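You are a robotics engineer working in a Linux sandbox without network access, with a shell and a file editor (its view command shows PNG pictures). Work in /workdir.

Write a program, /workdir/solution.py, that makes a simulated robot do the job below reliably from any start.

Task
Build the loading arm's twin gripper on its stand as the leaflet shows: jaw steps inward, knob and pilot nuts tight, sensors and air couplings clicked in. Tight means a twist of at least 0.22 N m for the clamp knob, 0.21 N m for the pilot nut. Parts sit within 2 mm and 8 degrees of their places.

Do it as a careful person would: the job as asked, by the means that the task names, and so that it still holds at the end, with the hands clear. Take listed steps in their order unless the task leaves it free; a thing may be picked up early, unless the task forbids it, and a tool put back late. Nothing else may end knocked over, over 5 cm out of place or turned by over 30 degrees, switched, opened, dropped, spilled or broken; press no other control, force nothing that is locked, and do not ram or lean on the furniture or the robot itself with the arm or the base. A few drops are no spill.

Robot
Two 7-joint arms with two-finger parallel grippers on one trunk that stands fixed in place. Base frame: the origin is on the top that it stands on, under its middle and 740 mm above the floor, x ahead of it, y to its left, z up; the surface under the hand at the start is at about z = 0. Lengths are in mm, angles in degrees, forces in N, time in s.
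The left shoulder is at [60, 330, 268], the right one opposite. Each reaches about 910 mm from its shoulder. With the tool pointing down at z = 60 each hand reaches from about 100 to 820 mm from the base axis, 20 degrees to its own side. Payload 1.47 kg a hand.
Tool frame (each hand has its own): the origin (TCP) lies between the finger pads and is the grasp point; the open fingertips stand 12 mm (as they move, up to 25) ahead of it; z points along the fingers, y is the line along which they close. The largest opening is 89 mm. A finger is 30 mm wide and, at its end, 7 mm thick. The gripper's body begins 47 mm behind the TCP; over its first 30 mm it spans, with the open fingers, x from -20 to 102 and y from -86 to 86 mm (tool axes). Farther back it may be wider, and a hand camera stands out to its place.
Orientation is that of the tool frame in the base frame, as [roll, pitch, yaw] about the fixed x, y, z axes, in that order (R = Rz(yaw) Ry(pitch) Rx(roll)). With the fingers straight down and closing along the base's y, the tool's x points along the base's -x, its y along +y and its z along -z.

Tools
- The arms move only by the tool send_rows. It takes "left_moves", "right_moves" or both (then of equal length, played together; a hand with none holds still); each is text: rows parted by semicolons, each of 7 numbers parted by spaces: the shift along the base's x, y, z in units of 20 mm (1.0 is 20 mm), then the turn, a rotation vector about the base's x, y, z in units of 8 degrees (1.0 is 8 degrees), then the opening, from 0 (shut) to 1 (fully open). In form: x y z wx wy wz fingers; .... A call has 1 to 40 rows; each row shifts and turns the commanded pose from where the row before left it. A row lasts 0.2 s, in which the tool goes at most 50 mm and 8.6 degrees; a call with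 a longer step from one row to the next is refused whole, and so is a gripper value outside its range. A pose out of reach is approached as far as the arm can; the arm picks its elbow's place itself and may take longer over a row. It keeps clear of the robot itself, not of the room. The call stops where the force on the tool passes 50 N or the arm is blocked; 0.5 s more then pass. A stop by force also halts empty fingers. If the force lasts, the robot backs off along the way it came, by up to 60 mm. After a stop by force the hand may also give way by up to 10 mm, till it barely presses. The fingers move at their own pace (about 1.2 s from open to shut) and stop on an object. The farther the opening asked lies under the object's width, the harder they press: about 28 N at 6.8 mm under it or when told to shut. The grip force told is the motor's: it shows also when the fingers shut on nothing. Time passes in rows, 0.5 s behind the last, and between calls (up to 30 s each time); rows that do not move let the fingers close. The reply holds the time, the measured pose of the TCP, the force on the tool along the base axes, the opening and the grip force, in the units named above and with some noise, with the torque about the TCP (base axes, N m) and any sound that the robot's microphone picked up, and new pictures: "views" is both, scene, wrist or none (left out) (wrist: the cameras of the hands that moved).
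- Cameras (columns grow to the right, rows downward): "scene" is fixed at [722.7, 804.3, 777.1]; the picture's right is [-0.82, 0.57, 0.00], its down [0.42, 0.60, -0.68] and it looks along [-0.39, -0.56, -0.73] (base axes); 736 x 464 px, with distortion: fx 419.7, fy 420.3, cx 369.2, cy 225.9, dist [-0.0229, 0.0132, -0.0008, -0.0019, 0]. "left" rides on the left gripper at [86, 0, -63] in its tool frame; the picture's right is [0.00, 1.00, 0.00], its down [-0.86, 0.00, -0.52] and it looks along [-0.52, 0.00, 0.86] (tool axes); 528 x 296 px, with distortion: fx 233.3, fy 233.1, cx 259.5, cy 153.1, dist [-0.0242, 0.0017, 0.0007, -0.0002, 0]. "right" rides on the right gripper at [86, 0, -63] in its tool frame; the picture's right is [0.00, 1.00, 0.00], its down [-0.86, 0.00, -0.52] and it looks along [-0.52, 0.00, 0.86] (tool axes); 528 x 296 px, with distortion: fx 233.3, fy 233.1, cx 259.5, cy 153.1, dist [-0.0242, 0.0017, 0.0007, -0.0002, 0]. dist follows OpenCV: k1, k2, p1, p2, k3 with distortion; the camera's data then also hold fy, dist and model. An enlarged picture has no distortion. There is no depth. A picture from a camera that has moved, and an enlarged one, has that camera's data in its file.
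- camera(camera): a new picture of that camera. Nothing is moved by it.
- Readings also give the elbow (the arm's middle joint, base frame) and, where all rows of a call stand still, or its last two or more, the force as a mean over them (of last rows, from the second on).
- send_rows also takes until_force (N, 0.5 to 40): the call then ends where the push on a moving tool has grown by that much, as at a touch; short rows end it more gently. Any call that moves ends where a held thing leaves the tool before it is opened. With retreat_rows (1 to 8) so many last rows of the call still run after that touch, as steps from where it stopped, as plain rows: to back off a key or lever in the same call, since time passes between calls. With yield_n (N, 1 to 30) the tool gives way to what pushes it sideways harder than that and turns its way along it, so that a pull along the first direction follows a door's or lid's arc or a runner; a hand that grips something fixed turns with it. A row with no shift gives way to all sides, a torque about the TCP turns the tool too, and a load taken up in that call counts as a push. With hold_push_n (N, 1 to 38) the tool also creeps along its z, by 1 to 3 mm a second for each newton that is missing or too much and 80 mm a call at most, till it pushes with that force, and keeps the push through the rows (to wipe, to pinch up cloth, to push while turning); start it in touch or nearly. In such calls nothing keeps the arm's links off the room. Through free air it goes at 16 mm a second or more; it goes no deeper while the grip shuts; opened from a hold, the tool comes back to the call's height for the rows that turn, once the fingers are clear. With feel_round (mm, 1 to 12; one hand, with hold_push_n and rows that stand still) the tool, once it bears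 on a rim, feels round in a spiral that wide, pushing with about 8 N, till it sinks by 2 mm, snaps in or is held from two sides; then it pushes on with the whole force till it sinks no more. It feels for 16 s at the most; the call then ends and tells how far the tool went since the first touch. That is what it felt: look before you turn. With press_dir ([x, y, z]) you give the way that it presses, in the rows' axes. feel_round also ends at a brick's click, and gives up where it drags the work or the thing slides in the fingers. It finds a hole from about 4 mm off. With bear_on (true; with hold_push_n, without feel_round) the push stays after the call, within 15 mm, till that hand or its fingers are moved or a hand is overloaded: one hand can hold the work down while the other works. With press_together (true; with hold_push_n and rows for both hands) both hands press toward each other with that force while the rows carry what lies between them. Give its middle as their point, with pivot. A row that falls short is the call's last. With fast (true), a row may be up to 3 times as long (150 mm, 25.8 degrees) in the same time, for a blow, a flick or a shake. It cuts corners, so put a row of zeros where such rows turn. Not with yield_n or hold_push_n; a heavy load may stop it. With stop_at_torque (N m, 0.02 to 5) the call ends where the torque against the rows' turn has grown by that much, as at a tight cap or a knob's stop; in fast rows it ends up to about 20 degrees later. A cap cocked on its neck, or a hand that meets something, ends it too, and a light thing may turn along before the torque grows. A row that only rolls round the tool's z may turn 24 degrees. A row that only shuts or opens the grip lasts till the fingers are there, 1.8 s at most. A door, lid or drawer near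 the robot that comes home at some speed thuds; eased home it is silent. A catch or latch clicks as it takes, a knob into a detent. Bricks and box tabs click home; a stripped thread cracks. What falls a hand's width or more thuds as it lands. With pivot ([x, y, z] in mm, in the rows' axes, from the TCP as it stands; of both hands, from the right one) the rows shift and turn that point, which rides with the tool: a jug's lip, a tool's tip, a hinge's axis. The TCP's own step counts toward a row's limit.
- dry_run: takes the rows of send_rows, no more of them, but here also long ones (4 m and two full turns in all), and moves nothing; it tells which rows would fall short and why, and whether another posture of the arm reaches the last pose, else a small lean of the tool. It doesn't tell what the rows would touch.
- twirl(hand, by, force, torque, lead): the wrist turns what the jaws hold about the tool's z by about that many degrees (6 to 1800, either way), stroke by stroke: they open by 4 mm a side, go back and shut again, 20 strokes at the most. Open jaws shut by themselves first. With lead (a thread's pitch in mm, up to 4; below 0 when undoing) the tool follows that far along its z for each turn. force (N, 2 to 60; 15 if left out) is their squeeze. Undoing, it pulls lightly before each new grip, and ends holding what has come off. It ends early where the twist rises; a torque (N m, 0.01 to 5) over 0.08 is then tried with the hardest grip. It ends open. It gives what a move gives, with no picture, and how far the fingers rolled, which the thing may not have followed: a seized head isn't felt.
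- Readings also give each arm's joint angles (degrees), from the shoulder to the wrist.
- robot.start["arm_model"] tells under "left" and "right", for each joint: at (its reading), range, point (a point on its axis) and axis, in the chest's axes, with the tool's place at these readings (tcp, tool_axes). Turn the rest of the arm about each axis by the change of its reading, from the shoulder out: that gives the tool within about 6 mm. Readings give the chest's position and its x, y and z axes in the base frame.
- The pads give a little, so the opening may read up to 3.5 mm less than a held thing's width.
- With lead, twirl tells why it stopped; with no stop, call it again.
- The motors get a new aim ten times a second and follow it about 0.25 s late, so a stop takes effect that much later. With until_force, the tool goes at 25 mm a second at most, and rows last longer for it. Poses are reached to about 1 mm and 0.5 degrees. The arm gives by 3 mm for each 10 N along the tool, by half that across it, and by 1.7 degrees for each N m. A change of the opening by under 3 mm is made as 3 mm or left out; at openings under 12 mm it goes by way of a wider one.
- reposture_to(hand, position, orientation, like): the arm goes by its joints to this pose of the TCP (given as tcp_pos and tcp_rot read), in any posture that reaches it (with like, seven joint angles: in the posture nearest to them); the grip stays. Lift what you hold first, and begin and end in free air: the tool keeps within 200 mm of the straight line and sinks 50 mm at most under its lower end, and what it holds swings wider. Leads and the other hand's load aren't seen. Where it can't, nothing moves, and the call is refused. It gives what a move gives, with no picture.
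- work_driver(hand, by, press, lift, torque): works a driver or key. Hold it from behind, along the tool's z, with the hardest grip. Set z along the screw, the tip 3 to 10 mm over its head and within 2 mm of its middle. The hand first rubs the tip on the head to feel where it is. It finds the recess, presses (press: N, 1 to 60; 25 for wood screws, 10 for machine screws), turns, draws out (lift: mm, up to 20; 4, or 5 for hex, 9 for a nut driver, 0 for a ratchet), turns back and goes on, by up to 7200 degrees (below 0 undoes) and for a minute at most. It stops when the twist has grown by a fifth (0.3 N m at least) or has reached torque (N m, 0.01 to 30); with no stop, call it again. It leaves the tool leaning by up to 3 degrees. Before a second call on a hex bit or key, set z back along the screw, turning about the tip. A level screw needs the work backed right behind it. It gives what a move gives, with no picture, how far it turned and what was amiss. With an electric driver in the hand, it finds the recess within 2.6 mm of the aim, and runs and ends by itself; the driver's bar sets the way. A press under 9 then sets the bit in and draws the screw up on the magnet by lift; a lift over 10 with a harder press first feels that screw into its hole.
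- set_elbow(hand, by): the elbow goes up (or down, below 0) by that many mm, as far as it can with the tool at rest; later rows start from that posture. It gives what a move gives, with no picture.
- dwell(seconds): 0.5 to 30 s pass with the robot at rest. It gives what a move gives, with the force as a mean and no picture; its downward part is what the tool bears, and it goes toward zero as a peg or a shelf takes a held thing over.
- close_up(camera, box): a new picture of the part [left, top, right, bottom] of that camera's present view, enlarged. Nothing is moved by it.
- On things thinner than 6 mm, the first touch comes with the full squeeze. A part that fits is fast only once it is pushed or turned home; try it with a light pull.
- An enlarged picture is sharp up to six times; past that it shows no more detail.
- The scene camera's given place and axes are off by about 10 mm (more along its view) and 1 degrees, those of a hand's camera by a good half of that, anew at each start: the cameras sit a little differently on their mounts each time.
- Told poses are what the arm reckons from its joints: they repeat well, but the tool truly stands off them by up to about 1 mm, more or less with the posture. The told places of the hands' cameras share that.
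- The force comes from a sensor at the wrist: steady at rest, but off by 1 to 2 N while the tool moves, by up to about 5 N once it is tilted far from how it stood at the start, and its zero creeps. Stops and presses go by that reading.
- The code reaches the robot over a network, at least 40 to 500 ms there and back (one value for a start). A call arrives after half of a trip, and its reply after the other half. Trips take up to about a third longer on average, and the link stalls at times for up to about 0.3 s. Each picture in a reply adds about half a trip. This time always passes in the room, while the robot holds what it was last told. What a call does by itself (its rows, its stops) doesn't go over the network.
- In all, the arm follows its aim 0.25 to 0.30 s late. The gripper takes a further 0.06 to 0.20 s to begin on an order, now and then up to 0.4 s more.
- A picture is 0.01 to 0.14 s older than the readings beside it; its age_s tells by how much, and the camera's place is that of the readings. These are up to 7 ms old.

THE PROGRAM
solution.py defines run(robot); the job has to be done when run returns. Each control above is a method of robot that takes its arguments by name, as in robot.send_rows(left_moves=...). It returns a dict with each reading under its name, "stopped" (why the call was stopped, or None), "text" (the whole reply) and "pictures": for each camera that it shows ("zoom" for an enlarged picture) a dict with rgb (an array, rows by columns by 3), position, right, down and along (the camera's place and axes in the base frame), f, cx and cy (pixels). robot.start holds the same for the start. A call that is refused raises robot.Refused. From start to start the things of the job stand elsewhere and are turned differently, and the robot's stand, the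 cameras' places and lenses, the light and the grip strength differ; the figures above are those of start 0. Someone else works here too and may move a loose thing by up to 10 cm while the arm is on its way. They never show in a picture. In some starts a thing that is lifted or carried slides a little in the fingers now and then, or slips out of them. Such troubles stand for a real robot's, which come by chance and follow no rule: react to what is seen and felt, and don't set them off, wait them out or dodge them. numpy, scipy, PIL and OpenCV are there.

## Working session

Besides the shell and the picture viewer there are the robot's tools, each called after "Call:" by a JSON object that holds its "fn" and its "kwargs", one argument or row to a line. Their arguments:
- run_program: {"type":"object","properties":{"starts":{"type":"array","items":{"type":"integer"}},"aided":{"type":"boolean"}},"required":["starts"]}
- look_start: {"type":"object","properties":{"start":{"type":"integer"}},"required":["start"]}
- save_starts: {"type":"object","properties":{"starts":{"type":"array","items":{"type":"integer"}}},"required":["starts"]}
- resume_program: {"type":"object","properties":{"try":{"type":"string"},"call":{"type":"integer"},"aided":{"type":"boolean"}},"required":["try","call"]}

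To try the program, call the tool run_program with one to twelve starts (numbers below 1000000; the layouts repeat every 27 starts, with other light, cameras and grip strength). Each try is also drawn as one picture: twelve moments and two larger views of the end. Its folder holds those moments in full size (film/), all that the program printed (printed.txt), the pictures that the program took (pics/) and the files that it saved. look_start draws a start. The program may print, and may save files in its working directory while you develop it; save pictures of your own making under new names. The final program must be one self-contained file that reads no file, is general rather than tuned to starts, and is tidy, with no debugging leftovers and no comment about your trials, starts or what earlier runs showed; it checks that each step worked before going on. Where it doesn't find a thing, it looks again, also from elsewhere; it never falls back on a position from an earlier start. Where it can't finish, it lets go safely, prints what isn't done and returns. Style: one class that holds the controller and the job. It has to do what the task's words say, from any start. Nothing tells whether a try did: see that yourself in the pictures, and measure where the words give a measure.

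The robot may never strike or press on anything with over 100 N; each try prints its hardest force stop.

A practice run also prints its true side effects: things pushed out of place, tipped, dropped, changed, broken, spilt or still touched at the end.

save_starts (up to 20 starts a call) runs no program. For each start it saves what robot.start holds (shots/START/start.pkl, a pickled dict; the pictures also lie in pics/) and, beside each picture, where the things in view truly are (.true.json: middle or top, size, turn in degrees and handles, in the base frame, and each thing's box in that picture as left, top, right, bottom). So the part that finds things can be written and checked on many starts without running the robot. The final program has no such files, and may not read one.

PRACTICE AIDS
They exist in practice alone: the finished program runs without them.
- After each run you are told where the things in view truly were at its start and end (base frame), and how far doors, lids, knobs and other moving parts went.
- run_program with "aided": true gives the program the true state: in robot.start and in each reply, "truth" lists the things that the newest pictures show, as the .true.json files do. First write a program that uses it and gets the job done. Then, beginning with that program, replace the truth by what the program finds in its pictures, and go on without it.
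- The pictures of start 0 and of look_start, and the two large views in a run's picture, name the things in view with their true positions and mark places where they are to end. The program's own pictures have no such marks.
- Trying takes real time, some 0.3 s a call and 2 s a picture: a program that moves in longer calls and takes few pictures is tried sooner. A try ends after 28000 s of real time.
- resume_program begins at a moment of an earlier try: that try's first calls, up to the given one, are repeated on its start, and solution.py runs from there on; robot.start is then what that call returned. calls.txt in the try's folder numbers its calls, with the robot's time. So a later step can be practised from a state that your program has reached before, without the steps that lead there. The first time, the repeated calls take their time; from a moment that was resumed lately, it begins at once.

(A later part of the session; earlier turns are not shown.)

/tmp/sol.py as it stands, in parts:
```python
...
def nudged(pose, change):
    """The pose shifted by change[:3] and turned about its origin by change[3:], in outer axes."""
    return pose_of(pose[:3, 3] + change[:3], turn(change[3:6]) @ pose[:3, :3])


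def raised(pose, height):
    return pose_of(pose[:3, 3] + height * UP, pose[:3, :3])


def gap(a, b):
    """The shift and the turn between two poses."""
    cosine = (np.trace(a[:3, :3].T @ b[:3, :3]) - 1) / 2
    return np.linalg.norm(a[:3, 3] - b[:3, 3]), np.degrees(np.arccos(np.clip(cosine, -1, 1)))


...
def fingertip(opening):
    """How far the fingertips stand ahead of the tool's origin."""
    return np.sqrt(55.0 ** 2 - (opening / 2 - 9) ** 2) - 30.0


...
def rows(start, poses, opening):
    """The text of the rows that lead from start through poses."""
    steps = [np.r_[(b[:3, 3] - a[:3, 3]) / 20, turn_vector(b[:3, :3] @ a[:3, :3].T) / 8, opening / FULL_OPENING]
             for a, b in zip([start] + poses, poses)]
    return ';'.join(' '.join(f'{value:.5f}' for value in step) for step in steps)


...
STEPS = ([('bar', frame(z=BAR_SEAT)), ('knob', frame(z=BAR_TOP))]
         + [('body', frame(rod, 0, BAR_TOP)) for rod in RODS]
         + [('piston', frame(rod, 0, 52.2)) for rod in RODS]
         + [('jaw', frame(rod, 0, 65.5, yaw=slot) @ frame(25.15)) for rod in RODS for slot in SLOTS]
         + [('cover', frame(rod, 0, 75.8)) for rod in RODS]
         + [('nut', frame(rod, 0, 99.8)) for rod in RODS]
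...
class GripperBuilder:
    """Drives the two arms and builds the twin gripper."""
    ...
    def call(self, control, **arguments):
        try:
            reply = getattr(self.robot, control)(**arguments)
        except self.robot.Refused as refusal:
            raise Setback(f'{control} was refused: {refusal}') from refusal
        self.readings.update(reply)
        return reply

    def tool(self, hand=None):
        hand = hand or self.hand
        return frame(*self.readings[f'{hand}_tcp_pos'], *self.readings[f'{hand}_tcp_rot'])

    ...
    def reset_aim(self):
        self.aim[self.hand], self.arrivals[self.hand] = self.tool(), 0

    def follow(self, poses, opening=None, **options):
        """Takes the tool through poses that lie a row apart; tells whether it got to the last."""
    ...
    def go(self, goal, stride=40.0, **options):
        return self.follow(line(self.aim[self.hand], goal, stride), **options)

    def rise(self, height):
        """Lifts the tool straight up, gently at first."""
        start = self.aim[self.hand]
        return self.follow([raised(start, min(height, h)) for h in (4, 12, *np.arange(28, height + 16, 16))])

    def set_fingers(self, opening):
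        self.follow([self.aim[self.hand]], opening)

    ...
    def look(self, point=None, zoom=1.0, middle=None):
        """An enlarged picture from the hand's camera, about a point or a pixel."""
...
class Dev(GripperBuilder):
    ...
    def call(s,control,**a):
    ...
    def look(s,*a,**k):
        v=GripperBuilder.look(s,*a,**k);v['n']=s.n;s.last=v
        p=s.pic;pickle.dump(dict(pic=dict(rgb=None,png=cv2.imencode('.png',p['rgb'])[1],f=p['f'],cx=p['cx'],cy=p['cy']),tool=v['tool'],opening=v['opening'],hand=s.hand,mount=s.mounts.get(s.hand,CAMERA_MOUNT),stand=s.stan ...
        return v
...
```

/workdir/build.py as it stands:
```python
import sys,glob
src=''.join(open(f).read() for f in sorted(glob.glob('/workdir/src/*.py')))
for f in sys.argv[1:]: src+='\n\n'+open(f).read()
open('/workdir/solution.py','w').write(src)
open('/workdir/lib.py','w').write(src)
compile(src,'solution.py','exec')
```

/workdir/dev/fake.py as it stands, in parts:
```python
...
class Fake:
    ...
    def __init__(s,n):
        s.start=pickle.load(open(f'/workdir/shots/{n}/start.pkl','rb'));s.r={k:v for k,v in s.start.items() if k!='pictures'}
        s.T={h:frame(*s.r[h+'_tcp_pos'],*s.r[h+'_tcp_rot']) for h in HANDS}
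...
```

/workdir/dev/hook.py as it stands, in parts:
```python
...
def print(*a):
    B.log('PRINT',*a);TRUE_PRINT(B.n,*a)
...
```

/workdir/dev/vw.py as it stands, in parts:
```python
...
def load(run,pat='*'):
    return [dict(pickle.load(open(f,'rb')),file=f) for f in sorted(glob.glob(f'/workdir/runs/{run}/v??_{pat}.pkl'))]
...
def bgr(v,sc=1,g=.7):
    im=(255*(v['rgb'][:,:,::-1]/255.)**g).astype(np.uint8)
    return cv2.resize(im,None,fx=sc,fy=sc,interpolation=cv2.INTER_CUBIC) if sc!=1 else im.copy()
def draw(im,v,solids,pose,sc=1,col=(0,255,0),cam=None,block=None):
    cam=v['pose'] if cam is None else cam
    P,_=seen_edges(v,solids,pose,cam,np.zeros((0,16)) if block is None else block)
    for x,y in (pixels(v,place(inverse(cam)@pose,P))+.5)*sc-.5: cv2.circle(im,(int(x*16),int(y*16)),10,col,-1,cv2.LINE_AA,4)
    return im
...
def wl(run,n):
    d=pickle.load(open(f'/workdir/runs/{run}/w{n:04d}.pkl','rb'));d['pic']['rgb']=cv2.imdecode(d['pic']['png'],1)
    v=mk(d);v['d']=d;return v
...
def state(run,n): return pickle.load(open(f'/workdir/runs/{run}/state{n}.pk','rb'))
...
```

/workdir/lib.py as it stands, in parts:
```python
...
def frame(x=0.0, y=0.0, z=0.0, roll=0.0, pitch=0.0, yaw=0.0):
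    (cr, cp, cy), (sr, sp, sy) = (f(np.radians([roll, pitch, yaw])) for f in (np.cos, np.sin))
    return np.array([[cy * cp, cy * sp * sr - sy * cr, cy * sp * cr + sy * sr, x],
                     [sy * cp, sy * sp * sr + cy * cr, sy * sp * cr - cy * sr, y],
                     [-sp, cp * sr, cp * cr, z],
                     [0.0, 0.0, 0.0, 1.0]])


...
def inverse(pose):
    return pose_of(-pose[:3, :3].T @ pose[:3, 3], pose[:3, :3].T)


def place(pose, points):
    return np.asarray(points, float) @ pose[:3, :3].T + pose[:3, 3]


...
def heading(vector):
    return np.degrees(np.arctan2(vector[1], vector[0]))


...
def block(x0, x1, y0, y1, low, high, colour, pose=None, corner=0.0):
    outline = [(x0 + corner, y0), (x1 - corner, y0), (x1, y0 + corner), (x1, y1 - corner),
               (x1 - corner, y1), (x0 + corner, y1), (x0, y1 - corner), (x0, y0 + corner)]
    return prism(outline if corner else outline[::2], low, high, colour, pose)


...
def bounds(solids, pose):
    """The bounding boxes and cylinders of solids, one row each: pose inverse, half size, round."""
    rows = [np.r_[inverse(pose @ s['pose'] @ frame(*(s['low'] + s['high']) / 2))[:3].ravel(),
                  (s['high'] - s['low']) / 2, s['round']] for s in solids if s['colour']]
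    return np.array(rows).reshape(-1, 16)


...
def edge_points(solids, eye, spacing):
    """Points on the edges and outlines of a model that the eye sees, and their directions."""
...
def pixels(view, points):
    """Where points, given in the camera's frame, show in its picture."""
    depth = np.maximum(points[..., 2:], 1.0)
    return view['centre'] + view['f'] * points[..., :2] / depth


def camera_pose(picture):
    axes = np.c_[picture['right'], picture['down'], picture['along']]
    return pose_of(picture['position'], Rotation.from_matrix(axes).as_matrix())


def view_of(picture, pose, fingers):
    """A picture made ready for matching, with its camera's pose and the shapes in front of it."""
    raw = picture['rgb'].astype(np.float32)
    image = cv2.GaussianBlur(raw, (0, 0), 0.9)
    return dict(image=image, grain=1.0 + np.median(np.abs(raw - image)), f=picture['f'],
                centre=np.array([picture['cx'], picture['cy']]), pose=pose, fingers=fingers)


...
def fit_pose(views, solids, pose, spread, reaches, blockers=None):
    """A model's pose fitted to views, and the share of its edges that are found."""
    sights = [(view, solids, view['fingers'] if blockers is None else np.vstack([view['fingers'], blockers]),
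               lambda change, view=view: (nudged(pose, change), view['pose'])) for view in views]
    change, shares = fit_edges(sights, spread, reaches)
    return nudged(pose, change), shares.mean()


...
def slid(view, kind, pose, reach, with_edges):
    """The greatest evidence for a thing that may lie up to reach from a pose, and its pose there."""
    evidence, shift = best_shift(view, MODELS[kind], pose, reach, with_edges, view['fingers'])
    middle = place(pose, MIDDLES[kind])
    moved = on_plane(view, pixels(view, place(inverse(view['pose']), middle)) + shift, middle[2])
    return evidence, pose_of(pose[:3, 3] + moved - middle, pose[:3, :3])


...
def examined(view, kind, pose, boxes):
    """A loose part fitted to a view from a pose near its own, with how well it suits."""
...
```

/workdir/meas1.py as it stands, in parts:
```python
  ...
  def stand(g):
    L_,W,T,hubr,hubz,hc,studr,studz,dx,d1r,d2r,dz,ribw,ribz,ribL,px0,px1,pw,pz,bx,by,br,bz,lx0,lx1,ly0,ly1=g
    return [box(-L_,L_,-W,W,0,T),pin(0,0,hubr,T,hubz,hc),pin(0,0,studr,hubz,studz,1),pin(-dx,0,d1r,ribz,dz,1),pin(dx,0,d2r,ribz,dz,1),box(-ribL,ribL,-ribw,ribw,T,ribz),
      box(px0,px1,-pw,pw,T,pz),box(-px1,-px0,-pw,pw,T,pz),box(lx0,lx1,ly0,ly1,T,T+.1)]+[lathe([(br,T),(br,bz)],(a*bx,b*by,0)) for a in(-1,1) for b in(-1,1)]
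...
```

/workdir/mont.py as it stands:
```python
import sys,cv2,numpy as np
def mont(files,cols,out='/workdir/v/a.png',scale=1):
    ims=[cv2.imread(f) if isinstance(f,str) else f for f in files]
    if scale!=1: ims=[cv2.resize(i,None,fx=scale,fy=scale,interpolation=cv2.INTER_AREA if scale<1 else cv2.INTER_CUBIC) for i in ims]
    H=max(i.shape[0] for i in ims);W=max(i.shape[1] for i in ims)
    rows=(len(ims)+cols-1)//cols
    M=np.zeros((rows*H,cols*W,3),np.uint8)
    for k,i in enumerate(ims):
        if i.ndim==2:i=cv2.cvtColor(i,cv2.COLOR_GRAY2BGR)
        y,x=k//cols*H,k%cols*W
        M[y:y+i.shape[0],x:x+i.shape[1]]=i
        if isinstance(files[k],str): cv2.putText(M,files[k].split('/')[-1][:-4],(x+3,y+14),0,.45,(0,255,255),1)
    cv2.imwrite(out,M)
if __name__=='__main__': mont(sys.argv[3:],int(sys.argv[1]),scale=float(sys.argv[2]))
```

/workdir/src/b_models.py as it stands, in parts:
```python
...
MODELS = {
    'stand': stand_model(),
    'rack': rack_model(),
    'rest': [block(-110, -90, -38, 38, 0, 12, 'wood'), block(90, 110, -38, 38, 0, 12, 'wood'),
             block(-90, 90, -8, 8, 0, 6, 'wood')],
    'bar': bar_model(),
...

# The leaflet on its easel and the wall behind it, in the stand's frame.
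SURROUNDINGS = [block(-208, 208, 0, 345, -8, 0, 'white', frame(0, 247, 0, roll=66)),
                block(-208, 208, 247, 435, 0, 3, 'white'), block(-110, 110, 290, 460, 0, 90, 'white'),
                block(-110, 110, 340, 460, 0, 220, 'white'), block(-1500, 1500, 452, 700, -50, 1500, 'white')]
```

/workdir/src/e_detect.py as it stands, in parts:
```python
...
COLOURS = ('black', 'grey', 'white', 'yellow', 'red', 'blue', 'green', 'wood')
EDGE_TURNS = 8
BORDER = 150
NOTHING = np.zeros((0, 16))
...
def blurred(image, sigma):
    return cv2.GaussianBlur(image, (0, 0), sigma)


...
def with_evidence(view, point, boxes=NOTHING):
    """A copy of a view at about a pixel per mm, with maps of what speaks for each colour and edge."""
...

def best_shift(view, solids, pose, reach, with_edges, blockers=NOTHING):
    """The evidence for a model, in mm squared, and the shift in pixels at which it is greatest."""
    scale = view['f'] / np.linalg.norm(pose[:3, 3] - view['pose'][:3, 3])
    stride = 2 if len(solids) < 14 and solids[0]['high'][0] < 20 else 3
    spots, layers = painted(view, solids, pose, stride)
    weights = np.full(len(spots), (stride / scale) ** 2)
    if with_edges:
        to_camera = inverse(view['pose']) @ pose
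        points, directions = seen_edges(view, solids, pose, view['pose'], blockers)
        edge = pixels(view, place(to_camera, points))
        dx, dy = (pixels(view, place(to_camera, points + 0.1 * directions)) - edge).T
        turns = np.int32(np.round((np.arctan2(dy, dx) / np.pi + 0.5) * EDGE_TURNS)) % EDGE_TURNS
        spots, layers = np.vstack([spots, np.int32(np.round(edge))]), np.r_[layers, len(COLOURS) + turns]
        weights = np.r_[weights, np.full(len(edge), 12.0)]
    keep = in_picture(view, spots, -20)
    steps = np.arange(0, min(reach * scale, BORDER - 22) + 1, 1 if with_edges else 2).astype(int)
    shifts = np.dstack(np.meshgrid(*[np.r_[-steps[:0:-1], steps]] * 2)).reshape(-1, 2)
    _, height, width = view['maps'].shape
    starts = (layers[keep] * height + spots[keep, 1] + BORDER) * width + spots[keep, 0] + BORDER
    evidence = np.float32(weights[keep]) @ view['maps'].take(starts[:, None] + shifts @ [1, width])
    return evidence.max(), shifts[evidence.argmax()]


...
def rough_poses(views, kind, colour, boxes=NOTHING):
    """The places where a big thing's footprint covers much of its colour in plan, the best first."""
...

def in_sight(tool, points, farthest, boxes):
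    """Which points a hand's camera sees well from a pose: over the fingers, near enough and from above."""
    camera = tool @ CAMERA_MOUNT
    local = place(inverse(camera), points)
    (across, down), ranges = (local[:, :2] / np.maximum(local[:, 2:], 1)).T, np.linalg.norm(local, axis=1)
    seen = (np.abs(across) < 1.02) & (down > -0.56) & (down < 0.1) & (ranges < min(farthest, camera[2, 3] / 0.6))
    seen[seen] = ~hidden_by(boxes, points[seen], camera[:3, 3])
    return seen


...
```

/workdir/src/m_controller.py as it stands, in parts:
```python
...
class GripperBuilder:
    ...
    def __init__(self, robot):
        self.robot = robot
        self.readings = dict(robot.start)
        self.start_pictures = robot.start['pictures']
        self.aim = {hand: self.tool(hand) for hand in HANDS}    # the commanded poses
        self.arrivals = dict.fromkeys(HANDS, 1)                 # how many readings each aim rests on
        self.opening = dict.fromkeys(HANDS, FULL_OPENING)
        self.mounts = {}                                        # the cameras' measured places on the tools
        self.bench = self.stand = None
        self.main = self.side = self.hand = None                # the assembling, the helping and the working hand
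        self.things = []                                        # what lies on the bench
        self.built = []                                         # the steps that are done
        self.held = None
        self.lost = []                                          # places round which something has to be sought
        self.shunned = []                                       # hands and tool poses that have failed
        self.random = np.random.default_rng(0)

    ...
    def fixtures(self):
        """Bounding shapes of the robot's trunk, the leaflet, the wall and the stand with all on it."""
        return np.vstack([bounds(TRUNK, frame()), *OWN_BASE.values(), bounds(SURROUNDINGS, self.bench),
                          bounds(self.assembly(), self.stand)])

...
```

View /workdir/v/a.png

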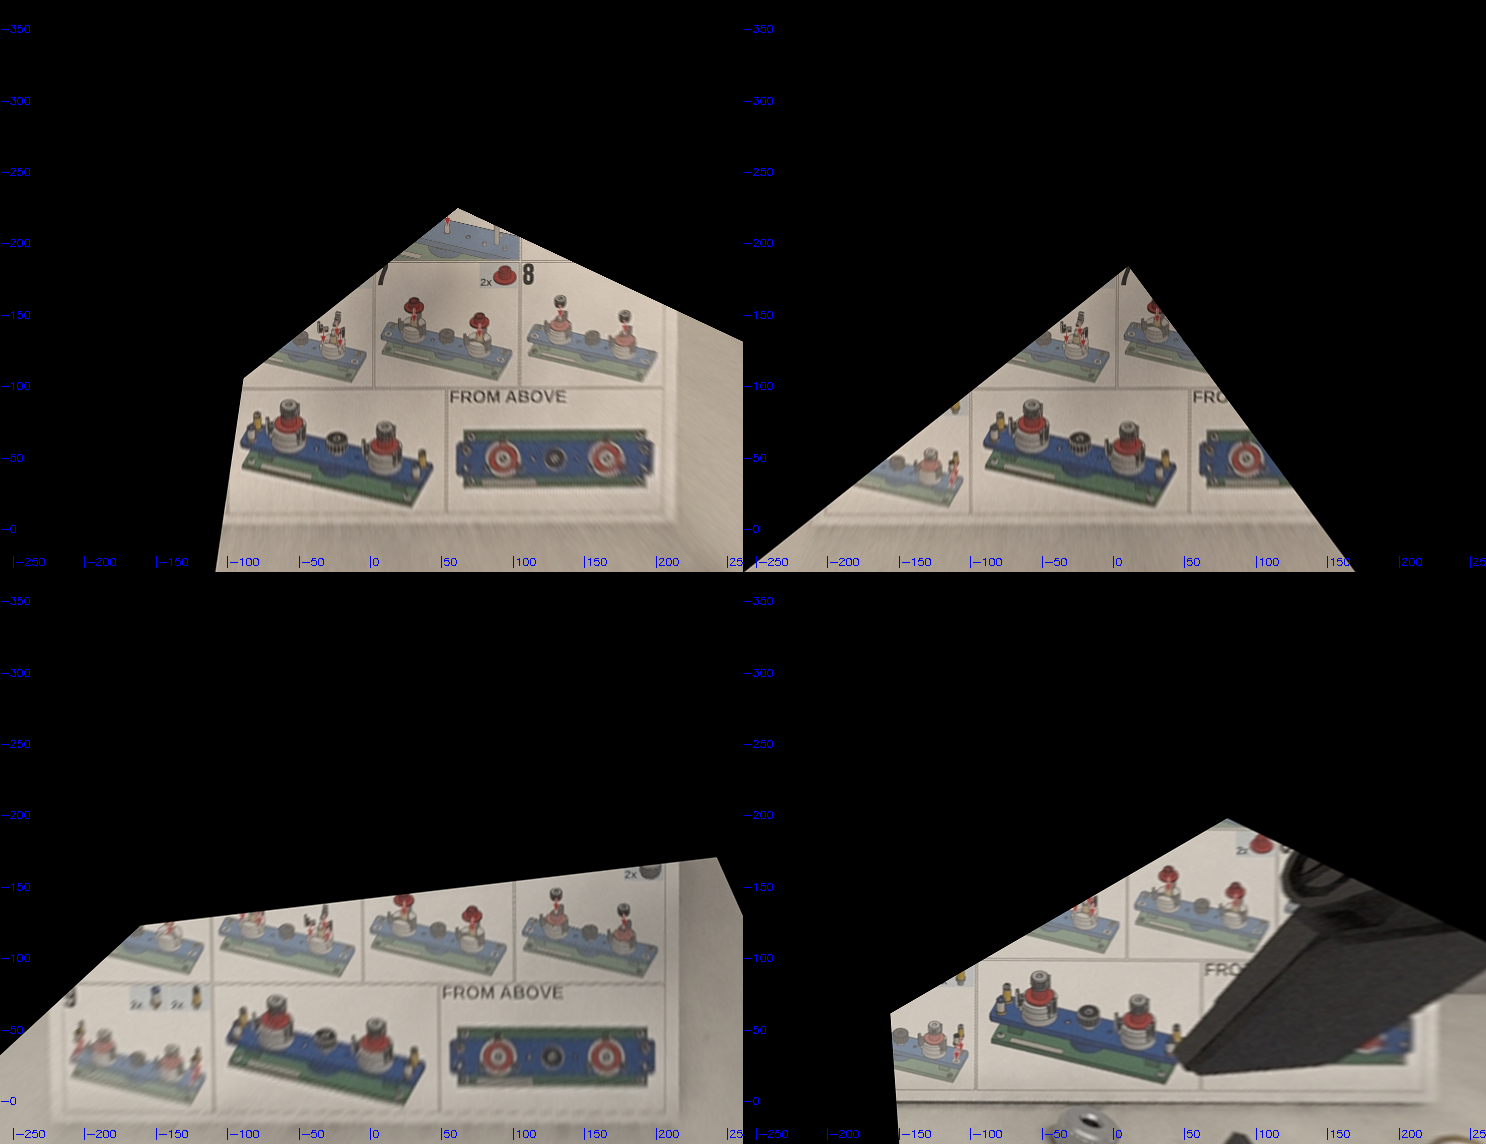

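```bash
cd /workdir; python - <<'E'
import re
s=open('src/b_models.py').read()
i=s.index("# The leaflet on its easel")
s=s[:i]+'''# The leaflet's face with its printed frames, and the room that it takes on its easel, from the middle of its foot.
FACE = frame(roll=60)
LEAFLET = ([block(-215, 215, 0, 305, -4, 0, 'white', FACE), block(58, 196, 29, 70, 0, 0.1, 'blue', FACE)]
           + [block(x, x + 103, y, y + 89, 0, 0.1, 'white', FACE) for x in (-206, -103, 0, 103) for y in (98, 187)]
           + [block(x0, x1, 9, 98, 0, 0.1, 'white', FACE) for x0, x1 in ((-206, -103), (-103, 51.5), (51.5, 206))])
EASEL = [block(-219, 219, 0, 312, -10, 2, 'white', FACE), block(-217, 217, 0, 190, 0, 3, 'white'),
         block(-110, 110, 55, 200, 0, 90, 'white'), block(-110, 110, 110, 200, 0, 190, 'white')]
WALL = [block(-1500, 1500, 452, 700, -50, 1500, 'white')]       # in the stand's frame
'''
open('src/b_models.py','w').write(s)
s=open('src/e_detect.py').read()
s=s.replace('''        edge = pixels(view, place(to_camera, points))
        dx, dy = (pixels(view, place(to_camera, points + 0.1 * directions)) - edge).T
        turns = np.int32(np.round((np.arctan2(dy, dx) / np.pi + 0.5) * EDGE_TURNS)) % EDGE_TURNS
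        spots, layers = np.vstack([spots, np.int32(np.round(edge))]), np.r_[layers, len(COLOURS) + turns]
        weights = np.r_[weights, np.full(len(edge), 12.0)]
''','''        spots = np.vstack([spots, np.int32(np.round(pixels(view, place(to_camera, points))))])
        layers = np.r_[layers, edge_layers(view, to_camera, points, directions)]
        weights = np.r_[weights, np.full(len(points), 12.0)]
''')
s=s.replace('''def best_shift(''','''def edge_layers(view, to_camera, points, directions):
    """The numbers of the maps that hold the evidence for a model's edge points."""
    dx, dy = (pixels(view, place(to_camera, points + 0.1 * directions)) - pixels(view, place(to_camera, points))).T
    return len(COLOURS) + np.int32(np.round((np.arctan2(dy, dx) / np.pi + 0.5) * EDGE_TURNS)) % EDGE_TURNS


def best_shift(''')
s=s.replace('''def in_sight(''','''def leaflet_in(view, stand):
    """The leaflet's pose: where, behind the stand, its outline and its frames lie on most edges of a view."""
    points, directions = edge_points(LEAFLET, np.array([0, -500, 600.0]), 12)
    shifts = np.array(list(itertools.product(np.arange(-130, 131, 3.0), np.arange(140, 321, 3.0), [0])))
    maps, best = np.array([blurred(layer, 1.0) for layer in view['maps']]), (-np.inf, None)
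    for yaw in np.arange(-15, 15.1, 1.5):
        to_camera, turned = inverse(view['pose']) @ stand, frame(yaw=yaw)
        layers = edge_layers(view, to_camera @ frame(y=230) @ turned, points, directions)
        spots = pixels(view, place(to_camera, place(turned, points) + shifts[:, None]))
        x, y = np.clip(np.int32(spots + BORDER + 0.5), 0, np.array(maps.shape[:0:-1]) - 1).transpose(2, 0, 1)
        evidence = np.maximum(maps[layers, y, x], 0).mean(1)
        if evidence.max() > best[0]:
            best = evidence.max(), stand @ frame(*shifts[evidence.argmax()]) @ turned
    return best


def in_sight(''')
open('src/e_detect.py','w').write(s)
s=open('src/m_controller.py').read()
s=s.replace("bounds(SURROUNDINGS, self.bench),","bounds(WALL, self.bench), bounds(EASEL, self.leaflet),")
open('src/m_controller.py','w').write(s)
E
./py build.py; cat > /tmp/t.py <<'E'
from vw import *
from mont import mont
import time
ims=[]
for n in range(20):
    s=pickle.load(open(f'shots/{n}/start.pkl','rb'));p=s['pictures']['scene']
    K=np.array([[p['f'],0,p['cx']],[0,p['fy'],p['cy']],[0,0,1]]);p['rgb']=cv2.undistort(p['rgb'],K,np.array(p['dist']))
    v=view_of(p,camera_pose(p),NOTHING);v['rgb']=p['rgb']
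    e=with_evidence(v,np.zeros(3))
    st=rough_poses([e],'stand','green')[0]
    t=time.time();ev,lp=leaflet_in(e,st);r=inverse(st)@lp
    lp2,sh=fit_pose([v],LEAFLET,lp,[6,6,0,0,0,2],[10,8,6,6,4,4]);r2=inverse(st)@lp2
    print(n,'%.2f'%ev,r[:2,3],round(heading(r[:,0]),1),'|',r2[:2,3].round(),round(heading(r2[:,0]),1),'%.2f %.1fs'%(sh,time.time()-t))
    im=draw(bgr(v),v,LEAFLET,lp2)
    c=pixels(v,place(inverse(v['pose'])@lp,[0,70,130]));x,y=int(np.clip(c[0]-170,0,396)),int(np.clip(c[1]-140,0,184))
    im=im[y:y+280,x:x+340].copy()
    cv2.putText(im,'%d'%n,(5,15),0,.6,(0,255,255),2)
    ims.append(im)
mont(ims,5)
E
./py /tmp/t.py
```

```text
0 0.16 [ 14. 254.] -1.5 | [ 15. 253.] -1.7 0.52 6.0s
1 0.19 [-10. 263.] -1.5 | [-10. 263.] -1.6 0.53 9.5s
2 0.13 [  5. 257.] -0.0 | [  6. 258.] 0.2 0.47 9.7s
3 0.17 [-10. 251.] -1.5 | [ -8. 249.] -1.4 0.58 8.2s
4 0.19 [ 14. 251.] -1.5 | [ 16. 252.] -1.4 0.55 7.9s
5 0.16 [ -4. 245.] -0.0 | [ -3. 245.] 0.1 0.49 7.6s
6 0.12 [-37. 251.] -6.0 | [-36. 250.] -5.9 0.37 7.5s
7 0.13 [-49. 212.] -4.5 | [-49. 211.] -4.9 0.39 7.8s
8 0.13 [ -7. 248.] -1.5 | [ -6. 248.] -1.2 0.46 7.6s
9 0.17 [ -1. 233.] -0.0 | [  2. 232.] 0.6 0.55 7.6s
10 0.16 [ 59. 242.] -0.0 | [ 60. 242.] 0.2 0.46 8.7s
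11 0.16 [-88. 200.] -3.0 | [-88. 201.] -2.6 0.50 8.3s
12 0.15 [-22. 203.] 1.5 | [-21. 204.] 0.7 0.51 4.5s
13 0.13 [-22. 272.] -10.5 | [-20. 271.] -9.4 0.40 4.5s
14 0.13 [-13. 260.] 0.0 | [-13. 260.] -0.1 0.41 4.7s
15 0.12 [ -4. 257.] 0.0 | [ -7. 259.] 0.2 0.39 7.4s
16 0.17 [-67. 224.] -0.0 | [-68. 222.] -0.4 0.46 8.1s
17 0.16 [  2. 254.] -0.0 | [  2. 253.] 0.1 0.52 8.4s
18 0.15 [ 20. 260.] -1.5 | [ 21. 261.] -1.2 0.52 8.0s
19 0.10 [-28. 257.] 1.5 | [-29. 257.] 0.8 0.43 8.3s
```

View /workdir/v/a.png

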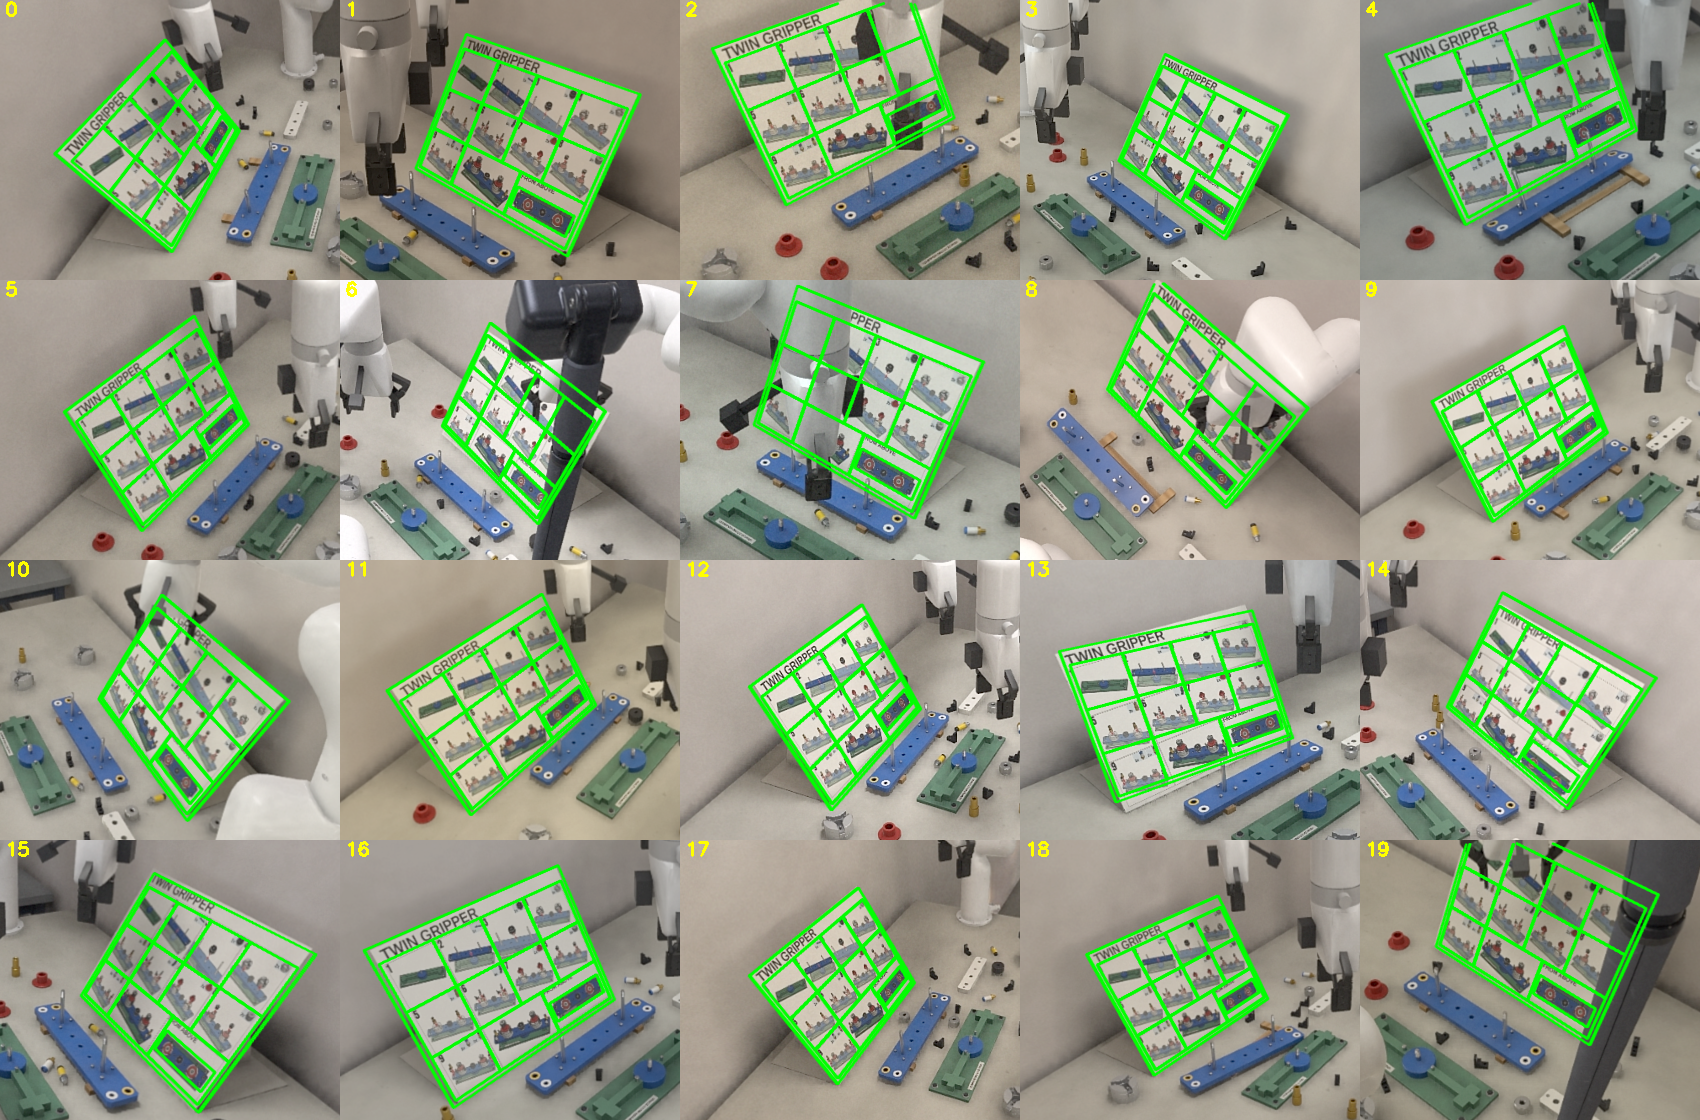

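```bash
cd /workdir; cat > /tmp/t.py <<'E'
from vw import *
from mont import mont
import time
ims=[]
for run,k,ns in (('009_start7',53,(31,32,49,50,35)),('009_start8',50,(184,177,53)),('009_start1',50,(63,64))):
    st=state(run,k)
    for n in ns:
        v=wl(run,n);e=with_evidence(v,place(st['bench'],[0,280,100]))
        ev,lp=leaflet_in(e,st['bench']);r=inverse(st['bench'])@lp
        lp2,sh=fit_pose([v],LEAFLET,lp,[6,6,0,0,0,2],[6,4,4,3,2,2]);r2=inverse(st['bench'])@lp2
        print(run,n,'%.2f'%ev,r[:2,3],round(heading(r[:,0]),1),'|',r2[:2,3].round(),round(heading(r2[:,0]),1),'%.2f'%(sh))
        if n in(31,32,184,64): ims.append(draw(bgr(v),v,LEAFLET,lp2))
run='009_start1'
for n in (170,184,195,234):
    v=wl(run,n);d=v['d'];t=min([t for t in d['things'] if t['kind']=='nut'],key=lambda t:np.linalg.norm(t['pose'][:2,3]-d['tool'][:2,3]))
    e=with_evidence(v,t['pose'][:3,3]);a=examined(e,'nut',slid(e,'nut',t['pose'],5,True)[1],NOTHING)
    print(n,a['edges'],a['colour'])
    if n==170:
        im=draw(bgr(v,4),v,MODELS['nut'],a['pose'],4);ims.append(im[380:830,800:1330].copy());ims.append(bgr(v,4)[380:830,800:1330])
mont(ims,2)
E
./py /tmp/t.py
```

```text
009_start7 31 0.06 [-55. 215.] -6.0 | [-54. 216.] -5.1 0.76
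009_start7 32 0.11 [-58. 215.] -6.0 | [-58. 215.] -5.8 0.54
009_start7 49 0.11 [-52. 212.] -6.0 | [-54. 212.] -5.7 0.49
009_start7 50 0.04 [-52. 209.] -4.5 | [-54. 209.] -4.7 0.55
009_start7 35 0.02 [-52. 218.] -4.5 | [-52. 216.] -4.9 0.82
009_start8 184 0.09 [ -4. 245.] -1.5 | [ -4. 245.] -1.5 0.44
009_start8 177 0.08 [ -1. 242.] -0.0 | [ -0. 242.] 0.4 0.62
009_start8 53 0.07 [  5. 248.] -0.0 | [  4. 249.] -0.6 0.60
009_start1 63 0.13 [-100.  155.] 0.0 | [-97. 155.] -0.0 0.26
009_start1 64 0.11 [-91. 155.] 0.0 | [-89. 155.] -0.2 0.30
170 0.5285172543797371 0.18963509098008952
184 0.5100030497853643 0.2931793316340042
195 0.5014861721023707 0.28853803214380297
234 0.4951590940155475 0.3953953381331183
```

View /workdir/v/a.png

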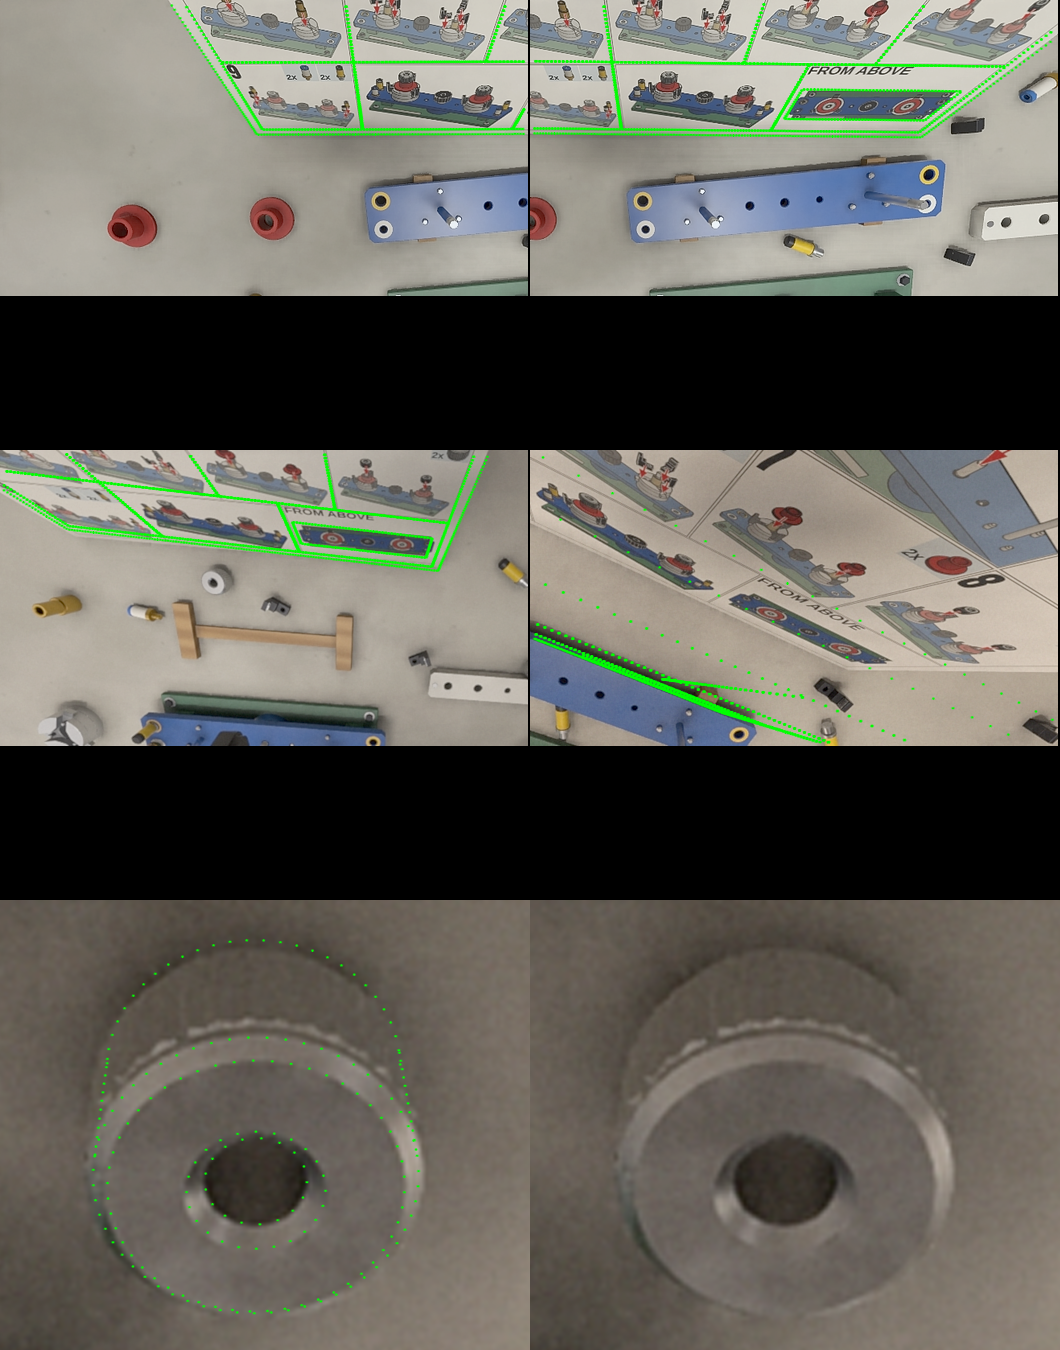

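```bash
cd /workdir; cat > dev/h_plug.py <<'E'
import pickle
def run(robot):
    np.set_printoptions(precision=1,suppress=True,linewidth=250,legacy='1.25')
    robot.start.setdefault('pictures',{})
    B=GripperBuilder(robot);st=pickle.load(open('/workdir/runs/009_start8/state65.pk','rb'))
    for k in('mounts','stand','bench','main','side','hand','built','start_pictures'): setattr(B,k,st[k])
    B.opening['left']=0
    def rep(tag):
        r=B.readings;print(tag,np.array(r['left_tcp_pos']),r['left_contact_force'],r['left_torque'],r['left_width'],[l[:90] for l in r['text'].split('\n') if l.startswith(('heard','stopped','the left'))])
    print('tool z',B.tool()[:3,2]*100)
    seat=B.stand@STEPS[16][1];print('seat',seat[:3,3])
    t=B.tool();t[:3,3]=[410.9,361.6,66.8]
    B.go(raised(t,-2),1.5,until_force=10);rep('down')
    B.set_fingers(23);rep('open')
    B.look(place(seat,[0,0,20]),2.5)
    B.rise(40);B.look(place(seat,[0,0,20]),2.5)
    top=B.stand@STEPS[16][1]@frame(z=38)@min((frame(yaw=y,roll=180) for y in(0,180)),key=lambda f:gap(B.stand@f,B.tool())[1])@frame(z=-fingertip(0))
    B.go(raised(top,50));B.set_fingers(0);B.go(raised(top,12));rep('over');print('top',top[:3,3])
    B.go(raised(top,-2),1,until_force=4);rep('touch')
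    for i in range(12):
        B.follow([raised(B.aim['left'],-1.2)]+[raised(B.aim['left'],-1.2)]*2,until_force=40);rep('push')
        if B.readings['left_contact_force'][2]>36: break
    B.rise(60);B.set_fingers(89);B.look(place(seat,[0,0,20]),2.5)
E
./py build.py dev/h_plug.py; cp solution.py /tmp/sol.py; ./py build.py; cp /tmp/sol.py solution.py; sed -n 78,86p runs/009_start8/calls.txt | cut -c1-150; cat build.py
```

```text
78 188.6 s send_rows
79 190.5 s send_rows
80 199.8 s send_rows
81 200.0 s close_up
82 201.3 s send_rows
83 204.4 s send_rows
84 208.1 s send_rows
85 210.4 s send_rows
86 219.0 s send_rows
import sys,glob
src=''.join(open(f).read() for f in sorted(glob.glob('/workdir/src/*.py')))
for f in sys.argv[1:]: src+='\n\n'+open(f).read()
open('/workdir/solution.py','w').write(src)
open('/workdir/lib.py','w').write(src)
compile(src,'solution.py','exec')
```

Call:
{"fn": "resume_program", "kwargs": {
  "try": "009_start8",
  "call": 82
}}

```text
start 8: the program ran to its end; ended at 236 s after 24 calls; force stops 0; side effects: none; picture: runs/010_start8/film.png
truly, at the start (base frame, mm): carrier bar middle [440.0, 223.0, 50.0], turned 45.0 degrees; gripper body middle [383.0, 620.0, 18.0], turned -83.0 degrees; wedge piston middle [481.0, 522.0, 23.0], turned 73.0 degrees; jaw cover middle [677.0, 459.0, 12.0], turned -23.0 degrees; stepped jaw middle [365.0, 378.0, 15.0], turned 35.0 degrees; stepped jaw middle [62.0, -159.0, 15.0], turned 57.0 degrees; stepped jaw middle [282.0, 4.0, 15.0], turned -109.0 degrees; gripper body middle [517.0, 441.0, 18.0], turned 86.0 degrees; wedge piston middle [617.0, 288.0, 23.0], turned 122.0 degrees; jaw cover middle [231.0, 476.0, 12.0], turned 70.0 degrees; stepped jaw middle [-8.0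, -160.0, 15.0], turned -19.0 degrees; stepped jaw middle [37.0, 125.0, 15.0], turned 144.0 degrees; stepped jaw middle [447.0, 93.0, 15.0], turned 18.0 degrees; clamp knob middle [127.0, 102.0, 16.0], turned -126.0 degrees; pilot nut middle [514.0, 124.0, 11.0], turned 43.0 degrees; jaw sensor middle [156.0, -8.0, 7.0], turned -73.0 degrees
truly, at the end (base frame, mm): carrier bar middle [333.0, 233.0, 71.0], turned -135.0 degrees; gripper body middle [383.0, 620.0, 18.0], turned -83.0 degrees; wedge piston middle [481.0, 522.0, 23.0], turned 73.0 degrees; jaw cover middle [677.0, 459.0, 12.0], turned -23.0 degrees; stepped jaw middle [365.0, 378.0, 15.0], turned 35.0 degrees; stepped jaw middle [62.0, -159.0, 15.0], turned 57.0 degrees; stepped jaw middle [282.0, 4.0, 15.0], turned -109.0 degrees; gripper body middle [517.0, 441.0, 18.0], turned 86.0 degrees; wedge piston middle [617.0, 288.0, 23.0], turned 122.0 degrees; stepped jaw middle [-8.0, -160.0, 15.0], turned -19.0 degrees; stepped jaw middle [37.0, 125.0, 15.0], turned 144.0 degrees; stepped jaw middle [447.0, 93.0, 15.0], turned 18.0 degrees; clamp knob middle [127.0, 102.0, 16.0], turned -126.0 degrees; pilot nut middle [514.0, 124.0, 11.0], turned 43.0 degrees; jaw sensor middle [156.0, -8.0, 7.0], turned -73.0 degrees; air coupling middle [144.0, -178.0, 8.0], turned -48.0 degrees
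tool z [ 45.4 -45.5 -76.6]
seat [426.  346.4  29.7]
down [410.4 361.8  72. ] [-0.5, -0.3, 0.4] [0.07, -0.02, 0.09] 12.8 ['stopped in row 12 (left hand): the force on the tool changed by as much as was asked; the ']
open [410.4 361.7  72. ] [-0.5, -0.1, 0.2] [0.05, 0.01, 0.06] 22.8 []
over [426.  346.9 104.5] [-0.3, -0.5, 0.1] [0.07, -0.03, 0.0] 0.0 []
top [426.  346.4  92. ]
touch [426.5 346.7  98.1] [-0.2, -0.7, 0.6] [0.09, -0.02, 0.01] 0.0 ['stopped in row 11 (left hand): the force on the tool changed by as much as was asked; the ']
push [425.9 346.9  98. ] [-0.5, -0.6, 2.7] [0.11, 0.01, 0.0] 0.0 []
push [426.4 346.9  97.9] [-0.7, -0.7, 4.4] [0.11, 0.02, 0.0] 0.0 []
push [427.1 346.9  98. ] [-0.9, -0.3, 7.8] [0.06, -0.03, 0.01] 0.0 []
push [427.6 347.   97.9] [-2.4, -0.6, 10.0] [0.1, -0.02, 0.01] 0.0 []
push [427.9 347.1  97.7] [-2.2, -0.8, 11.7] [0.11, 0.0, 0.01] 0.0 []
push [428.3 347.1  97.7] [-2.9, -0.8, 13.7] [0.1, 0.03, 0.01] 0.0 []
push [428.4 347.   97.6] [-2.5, -0.9, 15.4] [0.09, 0.04, 0.02] 0.0 []
push [428.7 346.8  97.8] [-3.3, -1.1, 17.3] [0.1, 0.05, 0.02] 0.0 []
push [429.5 347.1  97.7] [-4.0, -0.9, 19.2] [0.09, 0.04, 0.02] 0.0 []
push [430.1 346.7  97.5] [-4.8, -1.2, 22.9] [0.09, 0.08, 0.03] 0.0 []
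push [430.5 346.7  97.4] [-5.9, -1.2, 25.6] [0.09, 0.16, 0.04] 0.0 []
push [430.6 346.9  97.2] [-5.4, -0.8, 27.0] [0.07, 0.13, 0.04] 0.0 []
```

```bash
cd /workdir; ls runs/010_start8/pics | tail -4; cat > dev/h_plug.py <<'E'
import pickle
def run(robot):
    np.set_printoptions(precision=1,suppress=True,linewidth=250,legacy='1.25')
    robot.start.setdefault('pictures',{})
    B=GripperBuilder(robot);st=pickle.load(open('/workdir/runs/009_start8/state65.pk','rb'))
    for k in('mounts','stand','bench','main','side','hand','built','start_pictures'): setattr(B,k,st[k])
    B.opening['left']=0
    def rep(tag):
        r=B.readings;print(tag,np.array(r['left_tcp_pos']),np.array(r['left_tcp_rot']),r['left_contact_force'],r['left_torque'],r['left_width'],[l[:40] for l in r['text'].split('\n') if l.startswith(('heard','stopped','the left'))])
    seat=B.stand@STEPS[16][1]
    t=B.tool();t[:3,3]=[410.9,361.6,66.8]
    B.go(raised(t,-2),1.5,until_force=10);rep('down')
    start=B.tool();f0=np.array(B.readings['left_contact_force']);drift=np.zeros(3);aim=B.aim['left']
    for i in range(7):
        aim=nudged(aim,np.r_[-drift[:2],-3.5,0,0,0])
        B.call('send_rows',views='none',left_moves=rows(B.aim['left'],[aim]*4,0));B.aim['left']=aim;rep('push')
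        f=np.array(B.readings['left_contact_force'])-f0
        drift=0.5*drift+(B.tool()[:3,3]-start[:3,3]-0.15*f)
        if f[2]>38 or 'snap' in B.readings['text']: break
    B.reset_aim();B.set_fingers(23);rep('open')
    B.rise(40);B.look(place(seat,[0,0,20]),2.5)
E
./py build.py dev/h_plug.py; cp solution.py /tmp/sol.py; ./py build.py; cp /tmp/sol.py solution.py; ./py mont.py 3 1 runs/010_start8/pics/*zoom*.png 2>/dev/null; ls runs/010_start8/pics | wc -l
```

```text
109_zoom.json
109_zoom.png
131_zoom.json
131_zoom.png
6
```

Call:
{"fn": "resume_program", "kwargs": {
  "try": "009_start8",
  "call": 82
}}

```text
start 8: the program ran to its end; ended at 214 s after 8 calls; force stops 0; side effects: none; picture: runs/011_start8/film.png
truly, at the start (base frame, mm): carrier bar middle [440.0, 223.0, 50.0], turned 45.0 degrees; gripper body middle [383.0, 620.0, 18.0], turned -83.0 degrees; wedge piston middle [481.0, 522.0, 23.0], turned 73.0 degrees; jaw cover middle [677.0, 459.0, 12.0], turned -23.0 degrees; stepped jaw middle [365.0, 378.0, 15.0], turned 35.0 degrees; stepped jaw middle [62.0, -159.0, 15.0], turned 57.0 degrees; stepped jaw middle [282.0, 4.0, 15.0], turned -109.0 degrees; gripper body middle [517.0, 441.0, 18.0], turned 86.0 degrees; wedge piston middle [617.0, 288.0, 23.0], turned 122.0 degrees; jaw cover middle [231.0, 476.0, 12.0], turned 70.0 degrees; stepped jaw middle [-8.0, -160.0, 15.0], turned -19.0 degrees; stepped jaw middle [37.0, 125.0, 15.0], turned 144.0 degrees; stepped jaw middle [447.0, 93.0, 15.0], turned 18.0 degrees; clamp knob middle [127.0, 102.0, 16.0], turned -126.0 degrees; pilot nut middle [514.0, 124.0, 11.0], turned 43.0 degrees; jaw sensor middle [156.0, -8.0, 7.0], turned -73.0 degrees
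truly, at the end (base frame, mm): carrier bar middle [333.0, 234.0, 71.0], turned -135.0 degrees; gripper body middle [383.0, 620.0, 18.0], turned -83.0 degrees; wedge piston middle [481.0, 522.0, 23.0], turned 73.0 degrees; jaw cover middle [677.0, 459.0, 12.0], turned -23.0 degrees; stepped jaw middle [365.0, 378.0, 15.0], turned 35.0 degrees; stepped jaw middle [62.0, -159.0, 15.0], turned 57.0 degrees; stepped jaw middle [282.0, 4.0, 15.0], turned -109.0 degrees; gripper body middle [517.0, 441.0, 18.0], turned 86.0 degrees; wedge piston middle [617.0, 288.0, 23.0], turned 122.0 degrees; jaw cover middle [231.0, 476.0, 12.0], turned 70.0 degrees; stepped jaw middle [-8.0, -160.0, 15.0], turned -19.0 degrees; stepped jaw middle [37.0, 125.0, 15.0], turned 144.0 degrees; stepped jaw middle [447.0, 93.0, 15.0], turned 18.0 degrees; clamp knob middle [127.0, 102.0, 16.0], turned -126.0 degrees; pilot nut middle [514.0, 124.0, 11.0], turned 43.0 degrees; jaw sensor middle [156.0, -8.0, 7.0], turned -73.0 degrees
down [410.4 361.8  71.9] [-180.    40.5  135. ] [-0.5, -0.2, 0.3] [0.09, 0.0, 0.09] 12.8 ['stopped in row 13 (left hand): the force']
push [410.5 361.7  71.9] [179.6  40.4 134.6] [-4.0, -1.4, 8.2] [-0.07, -0.06, 0.05] 12.8 []
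push [411.  361.7  70.9] [179.4  40.9 134.3] [-4.6, -1.9, 15.2] [-0.17, -0.1, 0.01] 12.8 []
push [411.  361.7  70.3] [179.1  41.3 134.2] [-3.1, -2.4, 18.9] [-0.29, -0.2, 0.01] 12.8 []
push [410.2 362.3  67.4] [179.1  41.1 134.2] [-0.8, -1.1, 19.9] [-0.26, -0.02, -0.01] 12.8 ['heard: snap']
open [410.  362.4  67.4] [179.1  41.2 134.2] [-0.3, 0.0, 0.6] [0.05, 0.04, 0.04] 22.8 []
```

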